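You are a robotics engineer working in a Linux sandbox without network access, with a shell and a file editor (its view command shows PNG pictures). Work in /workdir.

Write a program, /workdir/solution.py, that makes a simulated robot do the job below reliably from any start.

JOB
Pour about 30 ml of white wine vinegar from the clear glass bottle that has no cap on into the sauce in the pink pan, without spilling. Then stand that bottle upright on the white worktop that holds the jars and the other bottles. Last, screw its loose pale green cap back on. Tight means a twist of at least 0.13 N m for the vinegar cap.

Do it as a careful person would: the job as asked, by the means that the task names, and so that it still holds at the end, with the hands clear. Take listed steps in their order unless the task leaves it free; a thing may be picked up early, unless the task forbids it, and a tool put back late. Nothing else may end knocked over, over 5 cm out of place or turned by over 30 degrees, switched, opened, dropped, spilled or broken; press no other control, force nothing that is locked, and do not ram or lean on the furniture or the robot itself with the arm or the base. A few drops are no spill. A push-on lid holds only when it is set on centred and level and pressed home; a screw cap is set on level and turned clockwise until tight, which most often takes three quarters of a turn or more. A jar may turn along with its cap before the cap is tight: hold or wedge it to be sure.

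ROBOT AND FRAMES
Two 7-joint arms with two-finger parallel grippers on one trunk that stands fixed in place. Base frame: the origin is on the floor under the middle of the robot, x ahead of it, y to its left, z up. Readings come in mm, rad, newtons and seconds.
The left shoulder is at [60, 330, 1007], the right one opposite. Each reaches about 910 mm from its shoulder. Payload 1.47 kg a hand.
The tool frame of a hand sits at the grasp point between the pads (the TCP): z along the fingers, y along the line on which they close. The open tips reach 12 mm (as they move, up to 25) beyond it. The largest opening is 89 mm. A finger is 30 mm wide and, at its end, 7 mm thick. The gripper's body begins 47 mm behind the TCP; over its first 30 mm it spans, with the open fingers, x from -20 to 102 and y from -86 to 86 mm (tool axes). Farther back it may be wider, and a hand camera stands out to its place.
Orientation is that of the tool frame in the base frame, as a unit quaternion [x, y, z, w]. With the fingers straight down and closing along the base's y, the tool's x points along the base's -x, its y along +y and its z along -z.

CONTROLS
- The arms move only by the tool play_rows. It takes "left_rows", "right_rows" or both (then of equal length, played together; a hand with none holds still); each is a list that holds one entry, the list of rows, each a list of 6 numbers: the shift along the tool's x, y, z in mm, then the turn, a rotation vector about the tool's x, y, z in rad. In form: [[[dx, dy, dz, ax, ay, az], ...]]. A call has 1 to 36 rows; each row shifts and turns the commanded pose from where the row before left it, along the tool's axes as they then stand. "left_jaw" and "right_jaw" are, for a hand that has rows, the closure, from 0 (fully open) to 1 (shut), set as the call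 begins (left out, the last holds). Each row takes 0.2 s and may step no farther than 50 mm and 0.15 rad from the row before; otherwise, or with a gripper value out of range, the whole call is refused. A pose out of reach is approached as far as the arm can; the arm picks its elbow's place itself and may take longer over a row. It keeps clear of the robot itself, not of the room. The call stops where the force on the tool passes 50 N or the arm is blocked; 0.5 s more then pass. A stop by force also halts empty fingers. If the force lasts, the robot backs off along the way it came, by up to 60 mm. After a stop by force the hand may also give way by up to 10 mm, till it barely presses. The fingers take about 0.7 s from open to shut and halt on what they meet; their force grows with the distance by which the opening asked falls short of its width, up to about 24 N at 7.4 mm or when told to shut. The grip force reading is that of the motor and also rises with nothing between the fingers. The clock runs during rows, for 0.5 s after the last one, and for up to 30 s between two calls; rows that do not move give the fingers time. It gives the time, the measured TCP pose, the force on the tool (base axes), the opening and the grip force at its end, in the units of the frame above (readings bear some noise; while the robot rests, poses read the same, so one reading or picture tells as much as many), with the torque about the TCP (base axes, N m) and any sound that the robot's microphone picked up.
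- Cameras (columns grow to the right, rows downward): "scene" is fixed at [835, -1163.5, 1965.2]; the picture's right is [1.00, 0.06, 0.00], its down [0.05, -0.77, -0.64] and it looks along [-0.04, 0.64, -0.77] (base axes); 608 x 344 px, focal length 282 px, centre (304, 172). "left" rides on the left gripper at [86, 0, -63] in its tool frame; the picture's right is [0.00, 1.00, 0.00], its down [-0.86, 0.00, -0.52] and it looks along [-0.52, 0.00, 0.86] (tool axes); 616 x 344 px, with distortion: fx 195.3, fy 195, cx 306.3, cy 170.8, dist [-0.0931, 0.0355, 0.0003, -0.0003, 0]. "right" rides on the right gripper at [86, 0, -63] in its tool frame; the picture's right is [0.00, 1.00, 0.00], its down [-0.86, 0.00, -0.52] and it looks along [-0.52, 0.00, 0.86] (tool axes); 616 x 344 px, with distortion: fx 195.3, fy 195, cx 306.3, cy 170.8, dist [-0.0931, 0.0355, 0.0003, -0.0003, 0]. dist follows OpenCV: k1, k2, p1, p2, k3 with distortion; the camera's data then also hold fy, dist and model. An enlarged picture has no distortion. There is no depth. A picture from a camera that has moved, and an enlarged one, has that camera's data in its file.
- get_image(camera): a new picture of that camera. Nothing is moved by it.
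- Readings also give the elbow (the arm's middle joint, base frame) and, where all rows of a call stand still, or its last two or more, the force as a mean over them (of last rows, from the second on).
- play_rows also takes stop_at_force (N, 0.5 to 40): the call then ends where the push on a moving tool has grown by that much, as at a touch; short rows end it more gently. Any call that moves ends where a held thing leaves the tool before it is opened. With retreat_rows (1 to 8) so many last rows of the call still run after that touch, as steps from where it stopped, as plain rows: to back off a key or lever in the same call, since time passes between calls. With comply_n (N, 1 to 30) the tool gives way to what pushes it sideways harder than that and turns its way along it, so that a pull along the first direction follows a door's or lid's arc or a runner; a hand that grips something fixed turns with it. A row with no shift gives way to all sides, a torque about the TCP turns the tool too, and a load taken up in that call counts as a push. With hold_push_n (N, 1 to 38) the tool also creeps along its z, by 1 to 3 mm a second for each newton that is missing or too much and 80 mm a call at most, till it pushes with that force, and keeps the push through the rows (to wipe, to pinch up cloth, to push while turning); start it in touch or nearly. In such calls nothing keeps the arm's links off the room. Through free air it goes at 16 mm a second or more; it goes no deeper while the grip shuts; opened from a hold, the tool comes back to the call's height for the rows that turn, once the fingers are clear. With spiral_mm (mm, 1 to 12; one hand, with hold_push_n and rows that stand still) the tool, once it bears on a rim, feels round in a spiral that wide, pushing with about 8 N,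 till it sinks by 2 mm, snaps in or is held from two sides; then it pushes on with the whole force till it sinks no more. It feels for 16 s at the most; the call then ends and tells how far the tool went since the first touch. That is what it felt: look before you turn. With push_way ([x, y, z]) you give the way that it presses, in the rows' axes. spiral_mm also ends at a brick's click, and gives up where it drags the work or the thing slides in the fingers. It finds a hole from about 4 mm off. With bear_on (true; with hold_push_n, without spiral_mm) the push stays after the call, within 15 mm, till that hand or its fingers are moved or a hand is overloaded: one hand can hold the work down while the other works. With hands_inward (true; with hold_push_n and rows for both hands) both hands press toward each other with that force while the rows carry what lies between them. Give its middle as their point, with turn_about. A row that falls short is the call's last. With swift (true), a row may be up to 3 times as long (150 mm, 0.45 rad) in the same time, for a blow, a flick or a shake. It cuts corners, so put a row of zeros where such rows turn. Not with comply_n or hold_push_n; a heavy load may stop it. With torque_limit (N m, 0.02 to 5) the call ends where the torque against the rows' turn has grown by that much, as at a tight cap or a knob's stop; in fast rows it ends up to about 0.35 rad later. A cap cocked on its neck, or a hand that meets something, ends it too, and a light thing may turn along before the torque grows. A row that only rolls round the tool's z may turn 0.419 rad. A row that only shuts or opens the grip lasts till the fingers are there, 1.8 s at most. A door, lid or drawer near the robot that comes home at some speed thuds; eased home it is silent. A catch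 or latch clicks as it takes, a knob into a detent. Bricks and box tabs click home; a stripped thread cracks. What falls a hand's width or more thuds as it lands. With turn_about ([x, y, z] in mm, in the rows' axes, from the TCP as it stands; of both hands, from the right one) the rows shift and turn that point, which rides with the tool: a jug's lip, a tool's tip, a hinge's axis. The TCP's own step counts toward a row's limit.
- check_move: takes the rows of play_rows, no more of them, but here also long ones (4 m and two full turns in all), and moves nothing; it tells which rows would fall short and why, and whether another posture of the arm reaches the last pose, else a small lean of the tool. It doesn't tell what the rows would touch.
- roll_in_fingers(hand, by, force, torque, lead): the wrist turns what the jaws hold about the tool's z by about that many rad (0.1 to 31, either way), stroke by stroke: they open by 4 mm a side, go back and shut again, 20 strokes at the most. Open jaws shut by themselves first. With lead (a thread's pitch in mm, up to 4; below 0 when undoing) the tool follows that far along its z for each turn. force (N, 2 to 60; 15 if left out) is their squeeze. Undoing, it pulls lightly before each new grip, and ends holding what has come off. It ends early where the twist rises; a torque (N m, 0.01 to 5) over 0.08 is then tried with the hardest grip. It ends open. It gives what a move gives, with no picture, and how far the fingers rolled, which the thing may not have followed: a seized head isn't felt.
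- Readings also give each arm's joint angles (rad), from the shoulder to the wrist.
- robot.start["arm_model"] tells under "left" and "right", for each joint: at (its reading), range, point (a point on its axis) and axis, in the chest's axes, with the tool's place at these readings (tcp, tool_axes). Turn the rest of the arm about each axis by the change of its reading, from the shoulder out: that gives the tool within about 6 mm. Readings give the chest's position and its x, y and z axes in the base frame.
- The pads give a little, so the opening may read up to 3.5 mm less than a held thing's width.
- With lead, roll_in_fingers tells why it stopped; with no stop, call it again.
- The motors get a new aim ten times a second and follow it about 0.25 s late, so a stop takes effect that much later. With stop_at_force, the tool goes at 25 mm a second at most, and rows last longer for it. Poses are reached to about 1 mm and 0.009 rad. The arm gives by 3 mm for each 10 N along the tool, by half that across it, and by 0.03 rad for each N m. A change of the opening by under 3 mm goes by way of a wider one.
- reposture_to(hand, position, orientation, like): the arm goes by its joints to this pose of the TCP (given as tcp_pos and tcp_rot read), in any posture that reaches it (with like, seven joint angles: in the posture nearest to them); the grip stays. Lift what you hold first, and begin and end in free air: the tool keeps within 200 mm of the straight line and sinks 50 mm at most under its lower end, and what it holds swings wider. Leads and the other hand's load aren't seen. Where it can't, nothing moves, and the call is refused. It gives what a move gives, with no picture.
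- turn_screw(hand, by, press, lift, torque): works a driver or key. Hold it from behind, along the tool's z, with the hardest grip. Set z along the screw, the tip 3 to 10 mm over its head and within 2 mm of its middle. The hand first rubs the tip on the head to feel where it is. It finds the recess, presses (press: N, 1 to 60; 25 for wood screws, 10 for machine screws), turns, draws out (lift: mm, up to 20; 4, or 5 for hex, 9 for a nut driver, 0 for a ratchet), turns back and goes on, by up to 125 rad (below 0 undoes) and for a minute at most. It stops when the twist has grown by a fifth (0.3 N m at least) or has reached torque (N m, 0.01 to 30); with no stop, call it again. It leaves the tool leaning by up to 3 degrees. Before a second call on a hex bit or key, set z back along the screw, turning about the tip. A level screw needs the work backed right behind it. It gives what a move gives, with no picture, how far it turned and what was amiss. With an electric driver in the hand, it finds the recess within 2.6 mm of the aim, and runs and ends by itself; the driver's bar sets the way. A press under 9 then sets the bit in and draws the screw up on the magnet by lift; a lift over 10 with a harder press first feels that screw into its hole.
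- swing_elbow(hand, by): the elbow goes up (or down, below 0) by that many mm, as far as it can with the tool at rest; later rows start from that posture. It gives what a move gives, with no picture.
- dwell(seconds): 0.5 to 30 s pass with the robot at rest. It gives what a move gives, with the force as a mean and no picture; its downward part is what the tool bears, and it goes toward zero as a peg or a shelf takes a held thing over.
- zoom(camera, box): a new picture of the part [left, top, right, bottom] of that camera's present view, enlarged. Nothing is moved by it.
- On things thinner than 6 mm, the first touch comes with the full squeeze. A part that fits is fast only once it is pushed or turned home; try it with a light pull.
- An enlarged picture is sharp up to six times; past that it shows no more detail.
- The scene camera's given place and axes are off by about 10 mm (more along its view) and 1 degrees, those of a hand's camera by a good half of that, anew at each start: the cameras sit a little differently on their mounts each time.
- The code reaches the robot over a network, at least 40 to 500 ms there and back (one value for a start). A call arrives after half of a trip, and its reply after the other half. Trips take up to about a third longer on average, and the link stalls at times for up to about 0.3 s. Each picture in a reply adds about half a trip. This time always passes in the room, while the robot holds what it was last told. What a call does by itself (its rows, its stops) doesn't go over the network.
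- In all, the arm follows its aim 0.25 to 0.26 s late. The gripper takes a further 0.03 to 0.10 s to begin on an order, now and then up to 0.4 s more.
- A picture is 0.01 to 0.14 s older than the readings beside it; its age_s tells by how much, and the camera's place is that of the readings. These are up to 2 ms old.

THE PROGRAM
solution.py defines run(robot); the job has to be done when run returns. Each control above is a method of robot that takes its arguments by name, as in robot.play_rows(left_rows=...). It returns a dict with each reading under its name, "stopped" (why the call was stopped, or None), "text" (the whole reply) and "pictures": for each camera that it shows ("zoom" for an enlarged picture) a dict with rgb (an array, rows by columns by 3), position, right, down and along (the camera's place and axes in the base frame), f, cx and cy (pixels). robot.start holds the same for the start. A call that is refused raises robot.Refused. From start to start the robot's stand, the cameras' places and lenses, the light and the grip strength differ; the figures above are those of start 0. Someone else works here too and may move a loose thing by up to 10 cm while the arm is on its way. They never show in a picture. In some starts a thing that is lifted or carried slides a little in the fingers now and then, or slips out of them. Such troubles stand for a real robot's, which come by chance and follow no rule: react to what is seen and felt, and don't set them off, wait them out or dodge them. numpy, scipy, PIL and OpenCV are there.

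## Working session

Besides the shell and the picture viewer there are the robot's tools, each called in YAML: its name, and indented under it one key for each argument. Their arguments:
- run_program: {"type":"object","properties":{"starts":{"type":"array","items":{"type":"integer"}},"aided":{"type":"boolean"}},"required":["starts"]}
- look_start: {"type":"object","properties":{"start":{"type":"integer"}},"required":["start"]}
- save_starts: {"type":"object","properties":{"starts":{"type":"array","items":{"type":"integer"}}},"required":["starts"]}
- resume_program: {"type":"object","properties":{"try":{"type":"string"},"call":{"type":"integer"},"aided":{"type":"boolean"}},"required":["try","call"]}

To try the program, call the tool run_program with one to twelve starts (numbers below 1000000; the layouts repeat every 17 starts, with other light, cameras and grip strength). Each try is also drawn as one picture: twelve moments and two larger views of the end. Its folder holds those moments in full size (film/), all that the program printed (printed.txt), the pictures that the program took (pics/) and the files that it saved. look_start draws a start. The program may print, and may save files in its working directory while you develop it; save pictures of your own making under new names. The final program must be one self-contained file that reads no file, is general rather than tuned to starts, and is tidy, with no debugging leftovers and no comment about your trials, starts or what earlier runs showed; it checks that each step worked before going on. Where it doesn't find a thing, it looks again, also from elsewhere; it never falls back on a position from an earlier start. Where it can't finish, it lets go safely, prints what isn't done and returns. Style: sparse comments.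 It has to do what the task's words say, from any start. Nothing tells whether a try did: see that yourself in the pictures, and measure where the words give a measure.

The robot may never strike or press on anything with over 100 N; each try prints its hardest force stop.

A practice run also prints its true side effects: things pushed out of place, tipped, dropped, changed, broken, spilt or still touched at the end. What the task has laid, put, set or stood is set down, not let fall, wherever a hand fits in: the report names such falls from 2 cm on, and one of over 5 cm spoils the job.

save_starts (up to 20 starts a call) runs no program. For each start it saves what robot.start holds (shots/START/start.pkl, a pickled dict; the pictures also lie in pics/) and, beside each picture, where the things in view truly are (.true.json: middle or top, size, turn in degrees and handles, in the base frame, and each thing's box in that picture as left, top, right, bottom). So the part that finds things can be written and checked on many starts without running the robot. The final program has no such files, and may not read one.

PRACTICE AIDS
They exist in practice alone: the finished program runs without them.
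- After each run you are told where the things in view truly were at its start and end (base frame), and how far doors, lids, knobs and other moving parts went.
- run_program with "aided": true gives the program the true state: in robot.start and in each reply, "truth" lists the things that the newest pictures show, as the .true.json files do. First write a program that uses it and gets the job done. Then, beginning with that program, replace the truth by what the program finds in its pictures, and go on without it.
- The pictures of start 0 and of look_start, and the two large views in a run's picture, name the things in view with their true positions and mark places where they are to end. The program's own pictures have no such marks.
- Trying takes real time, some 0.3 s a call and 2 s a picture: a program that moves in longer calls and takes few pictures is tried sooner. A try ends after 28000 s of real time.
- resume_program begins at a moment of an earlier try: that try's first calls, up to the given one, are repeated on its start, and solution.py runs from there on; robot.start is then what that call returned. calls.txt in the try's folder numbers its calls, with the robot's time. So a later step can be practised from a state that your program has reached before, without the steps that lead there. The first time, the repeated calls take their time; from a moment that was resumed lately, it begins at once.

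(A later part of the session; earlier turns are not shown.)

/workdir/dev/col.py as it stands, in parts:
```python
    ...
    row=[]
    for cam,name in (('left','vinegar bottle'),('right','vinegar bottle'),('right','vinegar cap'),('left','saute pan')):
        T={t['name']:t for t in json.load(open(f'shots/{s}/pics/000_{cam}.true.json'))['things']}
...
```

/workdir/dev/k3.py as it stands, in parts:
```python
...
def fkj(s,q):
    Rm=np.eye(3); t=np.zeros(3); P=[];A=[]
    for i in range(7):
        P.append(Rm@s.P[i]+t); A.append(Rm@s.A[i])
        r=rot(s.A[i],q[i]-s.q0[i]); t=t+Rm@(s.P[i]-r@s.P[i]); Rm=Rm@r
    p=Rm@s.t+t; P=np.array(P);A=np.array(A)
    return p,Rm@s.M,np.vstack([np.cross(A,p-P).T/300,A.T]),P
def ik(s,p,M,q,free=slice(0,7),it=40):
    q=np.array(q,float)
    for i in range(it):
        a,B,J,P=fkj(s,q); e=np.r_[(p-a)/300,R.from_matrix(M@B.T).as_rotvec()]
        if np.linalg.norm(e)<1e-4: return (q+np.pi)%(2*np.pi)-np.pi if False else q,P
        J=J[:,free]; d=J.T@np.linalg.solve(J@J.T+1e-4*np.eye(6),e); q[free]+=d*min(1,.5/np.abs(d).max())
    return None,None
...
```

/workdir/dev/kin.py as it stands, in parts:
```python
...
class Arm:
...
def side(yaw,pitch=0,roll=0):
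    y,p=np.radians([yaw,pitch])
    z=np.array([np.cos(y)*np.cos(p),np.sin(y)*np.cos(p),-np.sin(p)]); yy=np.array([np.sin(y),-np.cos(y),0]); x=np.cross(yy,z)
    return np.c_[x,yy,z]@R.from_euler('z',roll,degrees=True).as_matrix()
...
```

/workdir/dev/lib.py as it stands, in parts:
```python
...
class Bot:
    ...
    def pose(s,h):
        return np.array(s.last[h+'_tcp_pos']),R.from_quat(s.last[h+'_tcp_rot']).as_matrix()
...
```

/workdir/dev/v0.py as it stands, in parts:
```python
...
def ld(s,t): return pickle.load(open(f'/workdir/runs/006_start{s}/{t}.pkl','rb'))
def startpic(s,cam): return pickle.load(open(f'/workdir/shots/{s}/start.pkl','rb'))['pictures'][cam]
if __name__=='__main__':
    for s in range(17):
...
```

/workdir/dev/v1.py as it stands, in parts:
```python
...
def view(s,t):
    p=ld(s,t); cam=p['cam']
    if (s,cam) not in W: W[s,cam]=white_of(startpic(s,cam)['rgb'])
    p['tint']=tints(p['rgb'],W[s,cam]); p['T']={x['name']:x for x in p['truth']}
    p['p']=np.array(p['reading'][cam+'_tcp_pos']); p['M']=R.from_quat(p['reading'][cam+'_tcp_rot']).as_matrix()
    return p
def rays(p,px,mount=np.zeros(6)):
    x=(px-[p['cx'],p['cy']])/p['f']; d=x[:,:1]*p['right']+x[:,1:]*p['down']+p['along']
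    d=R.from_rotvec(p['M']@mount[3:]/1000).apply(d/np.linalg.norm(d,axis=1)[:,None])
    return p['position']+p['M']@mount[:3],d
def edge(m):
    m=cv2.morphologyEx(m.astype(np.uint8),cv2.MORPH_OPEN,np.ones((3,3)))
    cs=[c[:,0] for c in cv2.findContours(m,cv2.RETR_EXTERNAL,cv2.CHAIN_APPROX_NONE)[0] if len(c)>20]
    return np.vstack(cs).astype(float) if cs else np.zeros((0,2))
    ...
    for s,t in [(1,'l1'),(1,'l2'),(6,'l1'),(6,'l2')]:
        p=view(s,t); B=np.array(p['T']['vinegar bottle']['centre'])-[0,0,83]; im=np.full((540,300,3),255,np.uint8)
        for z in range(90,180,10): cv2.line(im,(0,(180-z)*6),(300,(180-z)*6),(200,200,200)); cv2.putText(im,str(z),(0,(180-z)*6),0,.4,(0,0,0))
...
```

View /workdir/pics/m.png

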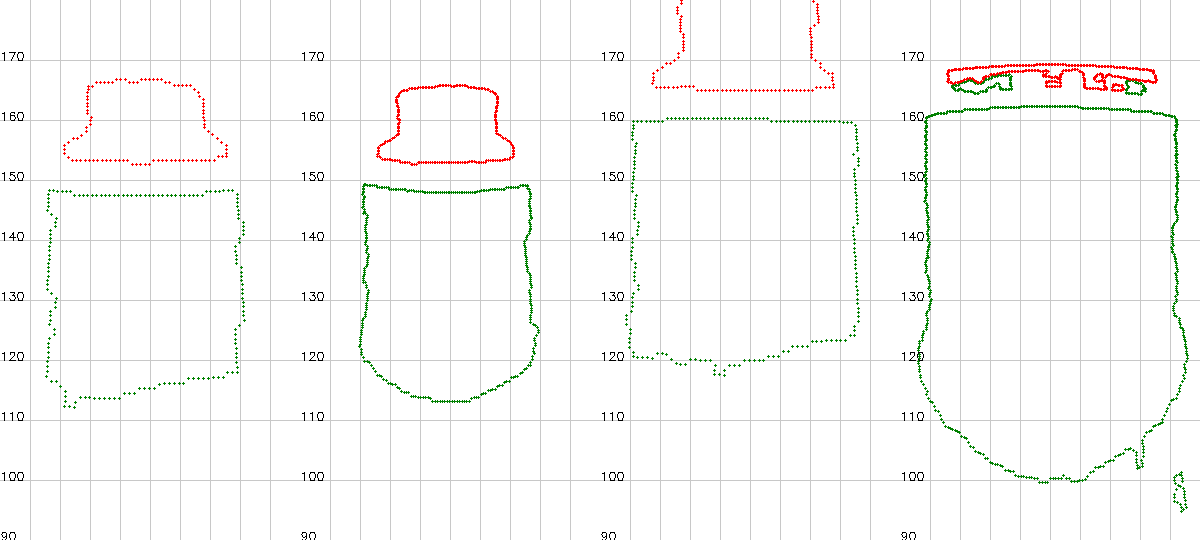

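```bash
cd /workdir/dev; cat > v2.py <<'E'
from v1 import *
def gap(outline,o,d):
    P=np.array(outline,float); mid=np.array([0,0,(P[0,1]+P[-1,1])/2]); size=np.hypot(P[:,0].max(),mid[2]-P[0,1])+2
    t=(d@(mid-o))[:,None]+np.linspace(-size,size,90); X=o+t[...,None]*d[:,None]
    r,z=np.hypot(X[...,0],X[...,1]),X[...,2]; Q=np.vstack([[0,P[0,1]],P,[0,P[-1,1]]]); D=np.inf
    for a,e in zip(Q,np.diff(Q,axis=0)):
        k=np.clip(((r-a[0])*e[0]+(z-a[1])*e[1])/(e@e),0,1); D=np.minimum(D,np.hypot(r-a[0]-k*e[0],z-a[1]-k*e[1]))
    return np.where(r<np.interp(z,P[:,1],P[:,0],-1,-1),-D,D).min(1)
def shapes(x):
    return dict(sl=[(x[0],x[1]),(x[2],x[3]),(x[2],x[4])],sp=[(x[5],x[6]),(x[5],x[7]),(x[8],x[9]),(x[10],x[11])],cap=[(x[12],0),(x[12],15),(x[12]-1,16)])
x0=np.array([18,118,16.2,128,149,13.5,152.5,155.5,9.5,159,9.8,166,18.])
data=[]; keys=[]
for s in (1,2,6):
    for t in 'w0left w1left w2left l1 l2 w0right w1right w2right c1 c2 c3 c5 c6 k1'.split():
        if s==2 and t in('c6','k1'): continue
        p=view(s,t); key=(s,p['cam'])
        if key not in keys: keys.append(key)
        for name,parts,h in(('vinegar bottle',(('sl',sleeve),('sp',spout)),83),('vinegar cap',(('cap',capm),),8)):
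            if name not in p['T'] or p['T'][name]['tilt']>1: continue
            if name=='vinegar cap' and t in('l1','l2'): continue
            c=np.array(p['T'][name]['centre'])-[0,0,h]
            for part,m in parts:
                px=edge(m(*p['tint'])); px=px[(px>2).all(1)&(px<[613,343]).all(1)]
                if not len(px): continue
                o,d=rays(p,px); g=gap(shapes(x0)[part],o-c,d); px=px[g<16]
                if len(px)<20: continue
                px=px[np.linspace(0,len(px)-1,50).astype(int)]
                data.append((s,t,part,p,px,c,keys.index(key)))
def res(x,each=False):
    S=shapes(x); out=[]
    for s,t,part,p,px,c,k in data:
        o,d=rays(p,px,x[13+6*k:19+6*k]); out.append(gap(S[part],o-c,d))
    if each: return out
    return np.r_[np.concatenate(out),(x[:13]-x0)*.2,x[13:]*.03]
x=np.r_[x0,np.zeros(36)]
for sc in (5,1.5,.5):
    x=least_squares(res,x,loss='cauchy',f_scale=sc,diff_step=None,x_scale=1,max_nfev=12,jac=lambda x:np.array([(res(x+e*.1)-r0)/.1 for r0 in [res(x)] for e in np.eye(len(x))]).T).x
print(x[:13]); 
for k,m in zip(keys,x[13:].reshape(-1,6)): print(k,m)
print(' | '.join(f'{s}{t} {part} {np.median(r):.1f} {np.mean(abs(r)<1):.1f}' for (s,t,part,*_),r in zip(data,res(x,True))))
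pickle.dump(dict(zip(keys,x[13:].reshape(-1,6))),open('mounts.pkl','wb'))
E
time python3 -W ignore v2.py
```

```text
[ 28.45 118.44  14.97 112.05 148.3   25.72 161.03 152.76 -21.19 165.53  26.37 166.11  16.87]
(1, 'left') [ 1.3   0.38 -6.95 12.03 -4.94 -3.39]
(1, 'right') [-0.2   4.17  7.01 -6.68 -4.44  3.78]
(2, 'left') [-2.55 -1.22  9.04 14.51 -2.28 -7.72]
(2, 'right') [ 0.21  2.43  4.24 -8.54  5.78  5.61]
(6, 'left') [-10.76   1.58  18.03  24.61  -3.06  -0.79]
(6, 'right') [ 4.16  6.9  -2.02 -5.61 -4.83  6.63]
1w0left sl 0.1 0.8 | 1w0left sp 0.0 1.0 | 1w1left sl 0.1 0.7 | 1w1left sp 0.0 1.0 | 1w2left sl 0.1 1.0 | 1w2left sp 0.1 1.0 | 1w2left cap -0.3 1.0 | 1l1 sl 0.1 0.5 | 1l1 sp 0.0 0.9 | 1l2 sl 0.0 0.8 | 1l2 sp 0.0 1.0 | 1w0right cap -0.1 1.0 | 1w1right cap -0.3 1.0 | 1w2right cap -0.0 1.0 | 1c1 cap 0.1 0.9 | 1c2 cap 0.3 0.9 | 1c3 cap 0.2 0.7 | 1c5 sl 0.0 1.0 | 1c5 cap -0.1 0.7 | 1c6 sl 0.1 0.5 | 1c6 sp 0.0 1.0 | 1c6 cap 0.8 0.5 | 1k1 sl 0.1 0.5 | 1k1 sp 0.0 1.0 | 1k1 cap 0.7 0.5 | 2w0left sl 0.1 1.0 | 2w1left sl 0.0 0.7 | 2w2left sl 0.0 0.7 | 2w2left sp 0.0 1.0 | 2w2left cap -0.2 1.0 | 2l1 sl 0.1 0.7 | 2l1 sp 0.0 1.0 | 2l2 sl 0.0 0.8 | 2l2 sp 0.0 1.0 | 2w1right sl 0.1 1.0 | 2w1right cap -0.5 0.9 | 2w2right cap -0.2 1.0 | 2c1 cap -0.0 1.0 | 2c2 cap 0.2 1.0 | 2c3 cap -0.1 0.6 | 2c5 sl 0.0 1.0 | 2c5 cap 0.0 0.6 | 6w0left sl 0.1 0.9 | 6w1left sl 0.0 0.8 | 6w1left sp 0.0 1.0 | 6w2left sl 0.0 0.7 | 6w2left sp 0.0 1.0 | 6w2left cap -0.1 1.0 | 6l1 sl 0.1 0.8 | 6l1 sp 0.0 1.0 | 6l2 sl 0.0 0.8 | 6l2 sp 0.0 1.0 | 6w1right cap -0.2 1.0 | 6w2right cap -0.0 1.0 | 6c1 cap -0.1 1.0 | 6c2 cap 0.4 0.9 | 6c3 cap 0.4 0.6 | 6c5 sl 0.0 1.0 | 6c5 cap -0.2 0.9 | 6c6 sl 0.1 0.5 | 6c6 sp 0.0 1.0 | 6c6 cap 0.9 0.4 | 6k1 sl 0.1 0.5 | 6k1 sp 0.0 1.0 | 6k1 cap 1.2 0.4
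real	3m34.949s
user	3m33.032s
sys	0m0.740s
```

```bash
cd /workdir/dev; cat > vis.py <<'E'
import cv2
import numpy as np
from scipy.ndimage import map_coordinates
from scipy.spatial.transform import Rotation

UP = np.array([0.0, 0.0, 1.0])


def unit(v):
    return v / (np.linalg.norm(v, axis=-1, keepdims=True) + 1e-12)


def turn(vector):
    return Rotation.from_rotvec(vector).as_matrix()


def white_of(rgb):
    """The colour of the brightest plain surface in view."""
    img = cv2.GaussianBlur(rgb[:rgb.shape[0] * 4 // 5].astype(np.float32), (0, 0), 1.5)
    level = img.mean(2)
    plain = cv2.morphologyEx(level, cv2.MORPH_GRADIENT, np.ones((7, 7))) < 0.1 * level
    plain &= img.max(2) < 252
    return np.median(img[plain & (level > 0.9 * np.sort(level[plain])[-1500:][0])], axis=0)


class Tint:
    """A range of colour: warmth log(R/B), greenness log(G/sqrt(RB)), least brightness (white is 1)."""

    def __init__(self, warm, green, least, edge):
        self.warm, self.green, self.least, self.edge = warm, green, least, np.array(edge, np.float32)


class View:
    """A white-balanced picture of a hand camera, with the hand's pose."""

    def __init__(self, picture, white, axes, mount):
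        self.picture, self.axes, self.mount = picture, axes, mount
        self.img = cv2.GaussianBlur(picture["rgb"].astype(np.float32), (0, 0), 1.2) / white
        r, g, b = np.log(self.img + 0.05).transpose(2, 0, 1)
        self.warm, self.green, self.level = r - b, g - (r + b) / 2, self.img.mean(2)
        self.centre = np.array([picture["cx"], picture["cy"]])
        self.outlines = {}

    def camera(self, mount=None):
        mount = self.mount if mount is None else mount
        p = self.picture
        return (p["position"] + self.axes @ mount[:3],
                turn(self.axes @ mount[3:]) @ np.c_[p["right"], p["down"], p["along"]])

    def rays(self, pixels, mount=None):
        origin, axes = self.camera(mount)
        return origin, unit(np.c_[(pixels - self.centre) / self.picture["f"], np.ones(len(pixels))] @ axes.T)

    def project(self, points):
        origin, axes = self.camera()
        local = (points - origin) @ axes
        return local[..., :2] / np.maximum(local[..., 2:], 1e-3) * self.picture["f"] + self.centre

    def mask(self, tint):
        mask = ((self.warm > tint.warm[0]) & (self.warm < tint.warm[1]) & (self.green > tint.green[0])
                & (self.green < tint.green[1]) & (self.level > tint.least))
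        return cv2.morphologyEx(mask.astype(np.uint8), cv2.MORPH_OPEN, np.ones((3, 3)))

    def outline(self, tint):
        """Border points of the tint's patches, each moved to where the tint falls off fastest."""
        if tint not in self.outlines:
            found = [np.zeros((0, 2))]
            signal = self.img @ tint.edge
            steps = np.arange(-6, 6.01, 0.25)
            for contour in cv2.findContours(self.mask(tint), cv2.RETR_EXTERNAL, cv2.CHAIN_APPROX_NONE)[0]:
                if len(contour) < 24:
                    continue
                points = contour[:, 0].astype(float)
                normals = unit(np.roll(points, -5, 0) - np.roll(points, 5, 0)) @ [[0, 1], [-1, 0]]
                lines = points[:, None] + steps[:, None] * normals[:, None]
                values = map_coordinates(signal, [lines[..., 1], lines[..., 0]], order=1, mode="nearest")
                fall = values[:, :-8] - values[:, 8:]
                weight = np.clip(fall - 0.7 * fall.max(1, keepdims=True), 0, None) + 1e-9
                points += normals * (weight @ steps[4:-4] / weight.sum(1))[:, None]
                found.append(points[((points > 3) & (points < np.array(signal.shape[::-1]) - 4)).all(1)])
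            self.outlines[tint] = np.vstack(found)
        return self.outlines[tint]


class Solid:
    """A solid of revolution, given as (radius, height) from the bottom up."""
    CELL = 0.25

    def __init__(self, profile, tint):
        self.tint = tint
        radii, heights = np.array(profile, float).T
        self.middle = UP * (heights[0] + heights[-1]) / 2
        self.size = np.hypot(radii.max(), heights[-1] - self.middle[2])
        r, z = np.meshgrid(np.arange(0, 80, self.CELL), np.arange(-80, 80, self.CELL) + self.middle[2])
        corners = np.array([(0, heights[0]), *profile, (0, heights[-1])], float)
        field = np.inf
        for start, edge in zip(corners, np.diff(corners, axis=0)):
            part = np.clip(((r - start[0]) * edge[0] + (z - start[1]) * edge[1]) / (edge @ edge), 0, 1)
            field = np.minimum(field, np.hypot(r - start[0] - part * edge[0], z - start[1] - part * edge[1]))
        self.field = np.where(r < np.interp(z, heights, radii, -1, -1), -field, field)

    def miss(self, origins, rays):
        """By how much each ray (in the solid's frame) misses it, and after what length it is nearest."""
        lengths = ((self.middle - origins) * rays).sum(1)[:, None] + np.linspace(-self.size, self.size, 100)
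        x, y, z = np.moveaxis((origins - self.middle)[..., None, :] + lengths[..., None] * rays[:, None], -1, 0)
        gaps = map_coordinates(self.field, [(z + 80) / self.CELL, np.hypot(x, y) / self.CELL], order=1, mode="nearest")
        return gaps.min(1), lengths[np.arange(len(rays)), gaps.argmin(1)]


GREENNESS, WARMTH = (-0.5, 1, -0.5), (1, 0, -1)
SLEEVE_TINT = Tint((-0.08, 0.14), (0.052, 0.2), 0.15, GREENNESS)
SPOUT_TINT = Tint((0.14, 0.45), (0.012, 0.12), 0.15, WARMTH)
CAP_TINT = Tint((-0.03, 0.28), (0.065, 0.3), 0.06, GREENNESS)
SLEEVE = Solid([(18.6, 119), (16.9, 126), (16.7, 148.5)], SLEEVE_TINT)
SPOUT = Solid([(13.7, 152.5), (13.7, 155), (10.0, 158.5), (10.3, 165), (9.5, 166)], SPOUT_TINT)
BOTTLE = (SLEEVE, SPOUT)
CAP = (Solid([(17.8, 0), (17.8, 15), (16.8, 16)], CAP_TINT),)


class Fit:
    """The pose of a thing (foot, axes) at which its solids touch the rays through their outlines.

    With `calibrate`, the camera's shift and turn on its mount are fitted too; with `lean`, the thing's tilt."""

    def __init__(self, thing, views, foot, axes=np.eye(3), slack=12.0, lean=0.0, calibrate=False):
        self.foot, self.axes, self.mount = np.array(foot, float), axes, views[0].mount.copy()
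        sets = []
        for view in views:
            for solid in thing:
                pixels = view.outline(solid.tint)
                origin, rays = view.rays(pixels)
                off = np.linalg.norm(np.cross(self.foot + axes @ solid.middle - origin, rays), axis=1)
                pixels = pixels[off < solid.size + slack + 4]
                if len(pixels) >= 12:
                    sets.append((view, solid, pixels[np.linspace(0, len(pixels) - 1, 120).astype(int)]))
        spread = np.r_[[100] * 3, [lean] * 3, np.array([8] * 3 + [0.012] * 3) * calibrate] + 1e-9
        state = np.r_[np.zeros(6), self.mount * calibrate]
        self.sets = sets
        for scale in np.geomspace(slack, 0.4, 24) if sets else ():
            normal, push = np.diag(spread ** -2.0), -state / spread ** 2
            for view, solid, pixels in sets:
                gap, slope = self.linearise(view, solid, pixels)
                weight = 0.2 / (scale ** 2 + gap ** 2) / (1 + (gap / scale / 3) ** 2)
                normal += slope.T * weight @ slope
                push -= slope.T @ (weight * gap)
            step = np.linalg.solve(normal, push)
            state += step
            self.foot, self.axes = self.foot + step[:3], turn(step[3:6]) @ self.axes
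            self.mount += step[6:]

    def local(self, view, pixels):
        origin, rays = view.rays(pixels, self.mount)
        return (origin - self.foot) @ self.axes, rays @ self.axes

    def linearise(self, view, solid, pixels):
        origin, rays = self.local(view, pixels)
        gap, length = solid.miss(origin, rays)
        first = unit(np.cross(rays, [0.3, 0.5, 0.1]))
        out = unit(sum(d * (solid.miss(origin + 0.2 * d, rays)[0] - gap)[:, None] for d in (first, np.cross(rays, first))))
        reach = rays * length[:, None]
        to_tool = self.axes.T @ view.axes
        return gap, np.c_[-out @ self.axes.T, -np.cross(origin + reach, out) @ self.axes.T,
                          out @ to_tool, np.cross(reach, out) @ to_tool]
E
cat > v3.py <<'E'
from v0 import ld,startpic,pickle,sys
from vis import *
np.set_printoptions(precision=1,suppress=True,linewidth=200)
MT={k:np.r_[m[:3],m[3:]/1000] for k,m in pickle.load(open('mounts.pkl','rb')).items()}
def view(s,t,mount=None):
    p=ld(s,t); cam=p['cam']
    v=View(p,white_of(startpic(s,cam)['rgb']),Rotation.from_quat(p['reading'][cam+'_tcp_rot']).as_matrix(),np.zeros(6) if mount is None else mount)
    v.T={x['name']:np.array(x['centre']) for x in p['truth']}; v.tag=t; return v
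if __name__=='__main__':
    im=np.full((700,1500,3),255,np.uint8)
    for i,s in enumerate((1,2,6)):
        V=[view(s,t) for t in 'w0left w1left w2left l1 l2'.split()]; B=V[-1].T['vinegar bottle']-83*UP
        f=Fit(BOTTLE,V,B,slack=20,calibrate=True); print(s,f.foot-B,f.mount*[1,1,1,1e3,1e3,1e3],MT[s,'left']*[1,1,1,1e3,1e3,1e3])
        for z in range(110,175,5): cv2.line(im,(i*500,(175-z)*10),(i*500+450,(175-z)*10),(220,220,220)); cv2.putText(im,str(z),(i*500,(175-z)*10),0,.4,(0,0,0))
        for r in range(0,24,2): cv2.line(im,(i*500+r*20,0),(i*500+r*20,700),(220,220,220)); cv2.putText(im,str(r),(i*500+r*20,690),0,.4,(0,0,0))
        for v,so,px in f.sets:
            o,d=f.local(v,px); g,l=so.miss(o,d); X=o+l[:,None]*d; print('  ',v.tag,so is SLEEVE,round(np.median(g),2),round(np.mean(abs(g)<.6),2),end='')
            for x in X: cv2.circle(im,(int(i*500+np.hypot(*x[:2])*20),int((175-x[2])*10)),2,{'l2':(0,0,255),'l1':(0,160,0)}.get(v.tag,(255,100,0)),-1)
        print()
        V=[view(s,t) for t in 'w0right w1right w2right c1 c2'.split()]; C=V[-1].T['vinegar cap']-8*UP
        f=Fit(CAP,V,C,slack=20,calibrate=True); print(s,f.foot-C,f.mount*[1,1,1,1e3,1e3,1e3],MT[s,'right']*[1,1,1,1e3,1e3,1e3])
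        for v,so,px in f.sets:
            g,l=so.miss(*f.local(v,px)); print('  ',v.tag,round(np.median(g),2),round(np.mean(abs(g)<.6),2),end='')
        print()
    cv2.imwrite('/workdir/pics/m.png',im)
E
rm -f /workdir/pics/m.png; time python3 -W ignore v3.py
```

```text
Traceback (most recent call last):
  File "/workdir/dev/v3.py", line 12, in <module>
    V=[view(s,t) for t in 'w0left w1left w2left l1 l2'.split()]; B=V[-1].T['vinegar bottle']-83*UP
       ~~~~^^^^^
  File "/workdir/dev/v3.py", line 8, in view
    v.T={x['name']:np.array(x['centre']) for x in p['truth']}; v.tag=t; return v
                            ~^^^^^^^^^^
KeyError: 'centre'

real	0m1.683s
user	0m1.074s
sys	0m0.380s
```

View /workdir/pics/m.png

```text
The path /workdir/pics/m.png does not exist. Please provide a valid path.
```

```bash
cd /workdir/dev; sed -i "s/for x in p\['truth'\]}; v.tag/for x in p['truth'] if 'centre' in x}; v.tag/" v3.py; time python3 -W ignore v3.py
```

```text
1 [ 2.3  0.5 -4.1] [-4.1  2.1 -9.7 11.7  3.6 -4.5] [ 1.3  0.4 -7.  12.  -4.9 -3.4]
   w0left True 0.9 0.17   w0left False 0.3 0.69   w1left True 0.35 0.18   w1left False 0.04 0.94   w2left True -0.22 0.34   w2left False 0.2 0.8   l1 True 0.33 0.33   l1 False 0.83 0.39   l2 True 0.08 0.42   l2 False 0.0 0.48
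1 [-0.9 -1.4  6.3] [ 3.   4.1 -0.5  1.8 -5.5 -0.5] [-0.2  4.2  7.  -6.7 -4.4  3.8]
   w0right -0.19 0.78   w1right -1.3 0.29   w2right -0.15 0.72   c1 -0.15 0.9   c2 0.06 0.99
2 [-0.7 -1.6  2.5] [  2.8  -0.6   2.7  10.4 -29.8   4.6] [-2.6 -1.2  9.  14.5 -2.3 -7.7]
   w0left True 0.05 0.89   w1left True 0.06 0.63   w2left True -0.19 0.62   w2left False 0.22 0.92   l1 True 0.5 0.24   l1 False -0.09 0.97   l2 True 0.01 0.64   l2 False -0.85 0.21
2 [-2.1 -1.3 -1.3] [ 5.5  2.6  4.2 -1.2 -2.1  6.5] [ 0.2  2.4  4.2 -8.5  5.8  5.6]
   w1right -0.2 0.66   w2right -0.08 0.64   c1 -0.11 0.89   c2 0.12 1.0
6 [ 2.   2.6 -2.7] [-12.8   0.6  15.4   9.9 -12.7  -1.4] [-10.8   1.6  18.   24.6  -3.1  -0.8]
   w0left True 0.24 0.56   w1left True 0.84 0.17   w1left False 0.07 0.89   w2left True 0.05 0.62   w2left False 0.4 0.69   l1 True 0.33 0.64   l1 False -0.01 0.68   l2 True 1.3 0.36   l2 False -1.34 0.12
6 [-0.6 -1.2 -2.8] [  7.5   7.3  -0.2  -3.9 -12.   14.8] [ 4.2  6.9 -2.  -5.6 -4.8  6.6]
   w1right -0.22 0.56   w2right -0.16 0.84   c1 -0.14 0.92   c2 0.09 0.92
real	0m11.200s
user	0m11.026s
sys	0m0.327s
```

View /workdir/pics/m.png

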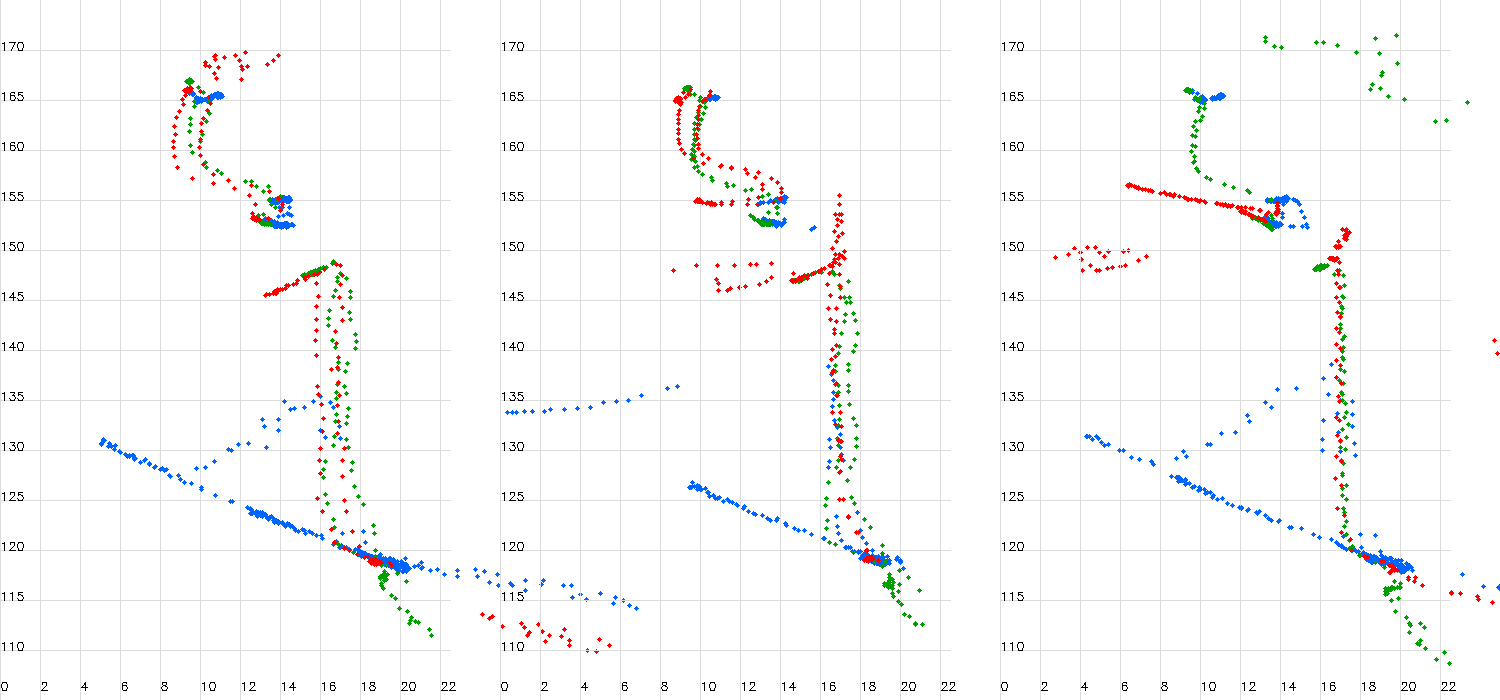

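```bash
cd /workdir/dev; cat > k5.py <<'E'
from k3 import *
a=Arm('left')
def down(yaw,tilt=0): return side(yaw,90-tilt,180)
pts=np.array([[0,52,12],[0,-52,12],[102,20,-47],[102,-20,-47],[-20,86,-47],[-20,-86,-47],[-63,0,-100]])
def sweep(q0,q1,tag,B=None,hold=False):
    out=[]
    for t in np.linspace(0,1,9):
        p,M,_,P=fkj(a,np.array(q0)*(1-t)+np.array(q1)*t); X=p+pts@M.T
        if hold: out.append((*p.round(),round(np.degrees(np.arccos(M[2,0])))))
        else:
            d=np.hypot(np.linalg.norm(X[:,:2]-B[:2],axis=1),np.clip(X[:,2]-1081,0,None)); out.append((round(d.min()),round(X[:,2].min())))
    print(tag,np.array(out).astype(int).tolist())
for B in ([442,172],[392,172],[442,122],[392,272],[442,60]):
    B=np.array([*B,983.]); yaw=np.degrees(np.arctan2(B[1]-330,B[0]-60))+68; M=side(yaw)
    q1,_=ik(a,B-M[:,2]*110+[0,0,90],M,[2.5,.2,-1.26,2.25,-1.1,1.85,2.33])
    for name,p,N in(('over',B+[0,0,200],down(35,25)),('back',B-M[:,2]*80+[0,0,220],down(45,25))):
        q0,_=ik(a,p,N,[1.6,-.29,-.98,1.54,-.27,1.76,-2.06]); print(B,round(yaw),q0,q1); sweep(q0,q1,name,B)
print()
for S in([585,-100],[535,-100],[585,-150]):
  for qq in([2.56,-.56,-1.36,2.31,-2.17,1.66,2.08],[2.22,.23,-1.42,2.14,-1.85,.91,2.35]):
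    S=np.array([*S[:2],1110.]); q0,_=ik(a,S+[-40,130,10],side(15),qq); q1,_=ik(a,S,side(5),[1.84,.55,-1.13,1.91,-1.67,.74,2.39]); print(q0,q1); sweep(q0,q1,'place',hold=True)
E
python3 k5.py; python3 -c "
import json
for t in json.load(open('../shots/0/pics/000_scene.true.json'))['things']:
    if 'size' in t and 'centre' in t and t['centre'][0]<900 and -400<t['centre'][1]<700: print(t['name'],t['centre'],t['size'],t['yaw'])"
```

```text
[442. 172. 983.] 46 [ 1.44 -0.42 -0.59  1.82 -0.66  1.63 -1.7 ] [ 2.48  0.23 -1.23  2.22 -1.09  1.8   2.3 ]
over [[105, 1172], [64, 1126], [59, 1083], [48, 1045], [34, 1016], [42, 997], [68, 989], [93, 1009], [111, 1010]]
[442. 172. 983.] 46 [ 1.47 -0.28 -0.47  1.67 -0.57  1.8  -1.45] [ 2.48  0.23 -1.23  2.22 -1.09  1.8   2.3 ]
back [[143, 1192], [114, 1146], [91, 1101], [75, 1062], [69, 1032], [75, 1009], [89, 1000], [103, 1017], [111, 1010]]
[392. 172. 983.] 43 [ 1.43 -0.53 -0.46  1.91 -0.67  1.71 -1.6 ] [ 2.72  0.04 -1.26  2.29 -1.09  2.01  2.4 ]
over [[105, 1172], [65, 1126], [59, 1083], [45, 1045], [30, 1015], [40, 996], [67, 987], [93, 1008], [111, 1010]]
[392. 172. 983.] 43 [ 1.44 -0.38 -0.32  1.75 -0.55  1.87 -1.34] [ 2.72  0.04 -1.26  2.29 -1.09  2.01  2.4 ]
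back [[143, 1192], [110, 1148], [86, 1104], [70, 1064], [65, 1034], [73, 1011], [88, 1001], [103, 1017], [111, 1010]]
[442. 122. 983.] 39 [ 1.48 -0.28 -0.6   1.73 -0.59  1.61 -1.67] [ 2.48  0.29 -1.18  2.17 -1.09  1.73  2.27]
over [[105, 1172], [67, 1128], [60, 1086], [45, 1049], [32, 1021], [43, 1002], [69, 994], [94, 1013], [111, 1010]]
[442. 122. 983.] 39 [ 1.51 -0.16 -0.48  1.56 -0.51  1.81 -1.42] [ 2.48  0.29 -1.18  2.17 -1.09  1.73  2.27]
back [[141, 1192], [111, 1147], [89, 1104], [75, 1066], [71, 1038], [78, 1014], [91, 1006], [104, 1021], [111, 1010]]
[392. 272. 983.] 58 [ 1.33 -0.77 -0.46  2.04 -0.77  1.77 -1.72] [ 2.65 -0.13 -1.33  2.32 -1.08  2.19  2.5 ]
over [[105, 1172], [59, 1125], [55, 1082], [56, 1043], [40, 1011], [40, 994], [65, 982], [92, 1003], [111, 1010]]
[392. 272. 983.] 58 [ 1.36 -0.59 -0.35  1.9  -0.64  1.88 -1.45] [ 2.65 -0.13 -1.33  2.32 -1.08  2.19  2.5 ]
back [[137, 1192], [116, 1147], [93, 1104], [74, 1063], [65, 1032], [70, 1009], [85, 997], [101, 1013], [111, 1010]]
[442.  60. 983.] 33 [ 1.53 -0.09 -0.65  1.57 -0.49  1.6  -1.67] [ 2.45  0.38 -1.12  2.1  -1.09  1.64  2.23]
over [[105, 1172], [71, 1130], [62, 1091], [46, 1055], [37, 1030], [48, 1009], [72, 1003], [95, 1019], [111, 1010]]
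[442.  60. 983.] 33 [ 1.56  0.01 -0.53  1.4  -0.43  1.82 -1.42] [ 2.45  0.38 -1.12  2.1  -1.09  1.64  2.23]
back [[138, 1192], [109, 1149], [89, 1108], [77, 1072], [75, 1046], [82, 1022], [93, 1015], [103, 1027], [111, 1010]]

[ 2.62 -0.54 -1.48  2.2  -2.11  1.72  2.06] [ 1.81  0.57 -1.09  1.78 -1.55  0.74  2.24]
vinegar bottle [442.0, 172.0, 998.0] [53.0, 53.0, 166.0] -59.0
saute pan [617.0, 317.0, 950.0] [291.0, 542.0, 71.0] -139.0
vinegar cap [580.0, -50.0, 918.0] [36.0, 36.0, 16.0] -90.0
garlic powder lid [680.0, -155.0, 1002.0] [54.0, 53.0, 15.0] -102.0
teaspoon measure [584.0, -209.0, 913.0] [133.0, 30.0, 15.0] -78.0
ground ginger lid [710.0, -75.0, 1016.0] [43.0, 43.0, 15.0] -82.0
garlic powder jar [680.0, -155.0, 958.0] [56.0, 56.0, 96.0] -102.0
ground ginger jar [710.0, -75.0, 965.0] [45.0, 45.0, 110.0] -82.0
garlic bulb [680.0, -255.0, 936.0] [56.0, 56.0, 51.0] -90.0
tablespoon measure [570.0, -348.0, 914.0] [145.0, 42.0, 21.0] -85.0/workdir/dev/k5.py:9: RuntimeWarning: invalid value encountered in arccos
  if hold: out.append((*p.round(),round(np.degrees(np.arccos(M[2,0])))))
Traceback (most recent call last):
  File "/workdir/dev/k5.py", line 21, in <module>
    S=np.array([*S[:2],1110.]); q0,_=ik(a,S+[-40,130,10],side(15),qq); q1,_=ik(a,S,side(5),[1.84,.55,-1.13,1.91,-1.67,.74,2.39]); print(q0,q1); sweep(q0,q1,'place',hold=True)
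                                                                                                                                                ~~~~~^^^^^^^^^^^^^^^^^^^^^^^^^
  File "/workdir/dev/k5.py", line 9, in sweep
    if hold: out.append((*p.round(),round(np.degrees(np.arccos(M[2,0])))))
                                    ~~~~~^^^^^^^^^^^^^^^^^^^^^^^^^^^^^^^
ValueError: cannot convert float NaN to integer
```

```bash
cd /workdir/dev; python3 - <<'E'
s=open('k5.py').read()
s=s.replace("np.arccos(M[2,0])","np.arccos(min(1,M[2,0]))").replace("(('over',B+[0,0,200],down(35,25)),('back',B-M[:,2]*80+[0,0,220],down(45,25)))","(('back',B-M[:,2]*150+[0,0,220],down(yaw,0)),('half',B-M[:,2]*120+[0,0,200],down(yaw+150,0)))").replace("; print(B,round(yaw),q0,q1)","").replace("q0,_=ik(a,p,N,[1.6,-.29,-.98,1.54,-.27,1.76,-2.06])","q0,_=ik(a,p,N,[1.6,-.29,-.98,1.54,-.27,1.76,-2.06 if name=='back' else 1])")
open('k5.py','w').write(s)
E
python3 k5.py
```

```text
back [[193, 1191], [144, 1140], [108, 1095], [84, 1051], [77, 1018], [84, 1003], [97, 995], [104, 1013], [111, 1010]]
half [[138, 1171], [120, 1116], [106, 1073], [99, 1043], [103, 1027], [103, 1024], [98, 1027], [101, 1015], [111, 1010]]
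back [[193, 1191], [143, 1139], [105, 1096], [81, 1051], [74, 1016], [82, 1000], [96, 991], [102, 1010], [111, 1010]]
half [[138, 1171], [118, 1114], [101, 1069], [93, 1037], [96, 1020], [101, 1016], [96, 1020], [100, 1013], [111, 1010]]
back [[193, 1191], [143, 1141], [105, 1097], [81, 1053], [75, 1021], [83, 1007], [97, 998], [102, 1016], [111, 1010]]
half [[138, 1171], [120, 1117], [106, 1076], [100, 1047], [103, 1032], [98, 1029], [95, 1032], [99, 1017], [111, 1010]]
back [[193, 1191], [144, 1140], [106, 1099], [83, 1054], [75, 1020], [82, 1003], [96, 992], [103, 1011], [111, 1010]]
half [[138, 1171], [119, 1115], [104, 1070], [96, 1039], [100, 1021], [104, 1018], [99, 1020], [101, 1014], [111, 1010]]
back [[193, 1191], [141, 1143], [100, 1099], [76, 1058], [72, 1027], [82, 1013], [96, 1004], [100, 1020], [111, 1010]]
half [[138, 1171], [120, 1119], [107, 1080], [101, 1053], [99, 1039], [90, 1036], [88, 1038], [95, 1021], [111, 1010]]

[ 2.62 -0.54 -1.48  2.2  -2.11  1.72  2.06] [ 1.81  0.57 -1.09  1.78 -1.55  0.74  2.24]
place [[545, 30, 1120, 0], [552, 34, 1157, 3], [554, 30, 1187, 5], [554, 19, 1208, 7], [554, 0, 1217, 7], [555, -24, 1213, 7], [561, -51, 1194, 6], [571, -77, 1160, 4], [585, -100, 1110, 0]]
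[ 2.35  0.19 -1.5   2.16 -1.7   1.09  2.25] [ 1.81  0.57 -1.09  1.78 -1.55  0.74  2.24]
place [[545, 30, 1120, 0], [549, 16, 1132, 1], [552, 1, 1141, 2], [556, -16, 1146, 3], [561, -32, 1147, 3], [566, -50, 1144, 3], [571, -67, 1136, 2], [578, -84, 1125, 1], [585, -100, 1110, 0]]
[ 2.57 -0.53 -1.33  2.3  -2.02  1.82  2.09] [ 1.99  0.47 -1.14  1.9  -1.56  0.86  2.24]
place [[495, 30, 1120, 0], [502, 25, 1139, 1], [507, 17, 1155, 2], [511, 4, 1165, 3], [514, -12, 1170, 4], [517, -32, 1167, 4], [521, -54, 1157, 3], [527, -77, 1138, 2], [535, -100, 1110, 0]]
[ 2.65  0.48 -1.81  2.26 -1.47  0.9   2.23] [ 1.99  0.47 -1.14  1.9  -1.56  0.86  2.24]
place [[495, 30, 1120, 0], [500, 12, 1121, 1], [505, -5, 1121, 1], [510, -22, 1120, 2], [515, -39, 1118, 2], [520, -55, 1116, 2], [525, -71, 1114, 1], [530, -86, 1112, 1], [535, -100, 1110, 0]]
[ 2.94 -0.51 -1.73  2.04 -2.07  1.72  2.06] [ 1.72  0.68 -1.    1.6  -1.39  0.76  2.13]
place [[545, -20, 1120, 0], [553, -3, 1184, 5], [549, 3, 1236, 9], [540, -6, 1273, 12], [532, -28, 1290, 13], [529, -61, 1283, 13], [537, -97, 1250, 10], [557, -130, 1192, 6], [585, -150, 1110, 0]]
[ 2.1   0.39 -1.28  2.01 -1.52  0.99  2.2 ] [ 1.72  0.68 -1.    1.6  -1.39  0.76  2.13]
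place [[545, -20, 1120, 0], [550, -36, 1126, 1], [554, -52, 1130, 1], [559, -69, 1132, 1], [563, -85, 1132, 1], [568, -102, 1130, 1], [574, -118, 1125, 1], [579, -134, 1118, 1], [585, -150, 1110, 0]]
```

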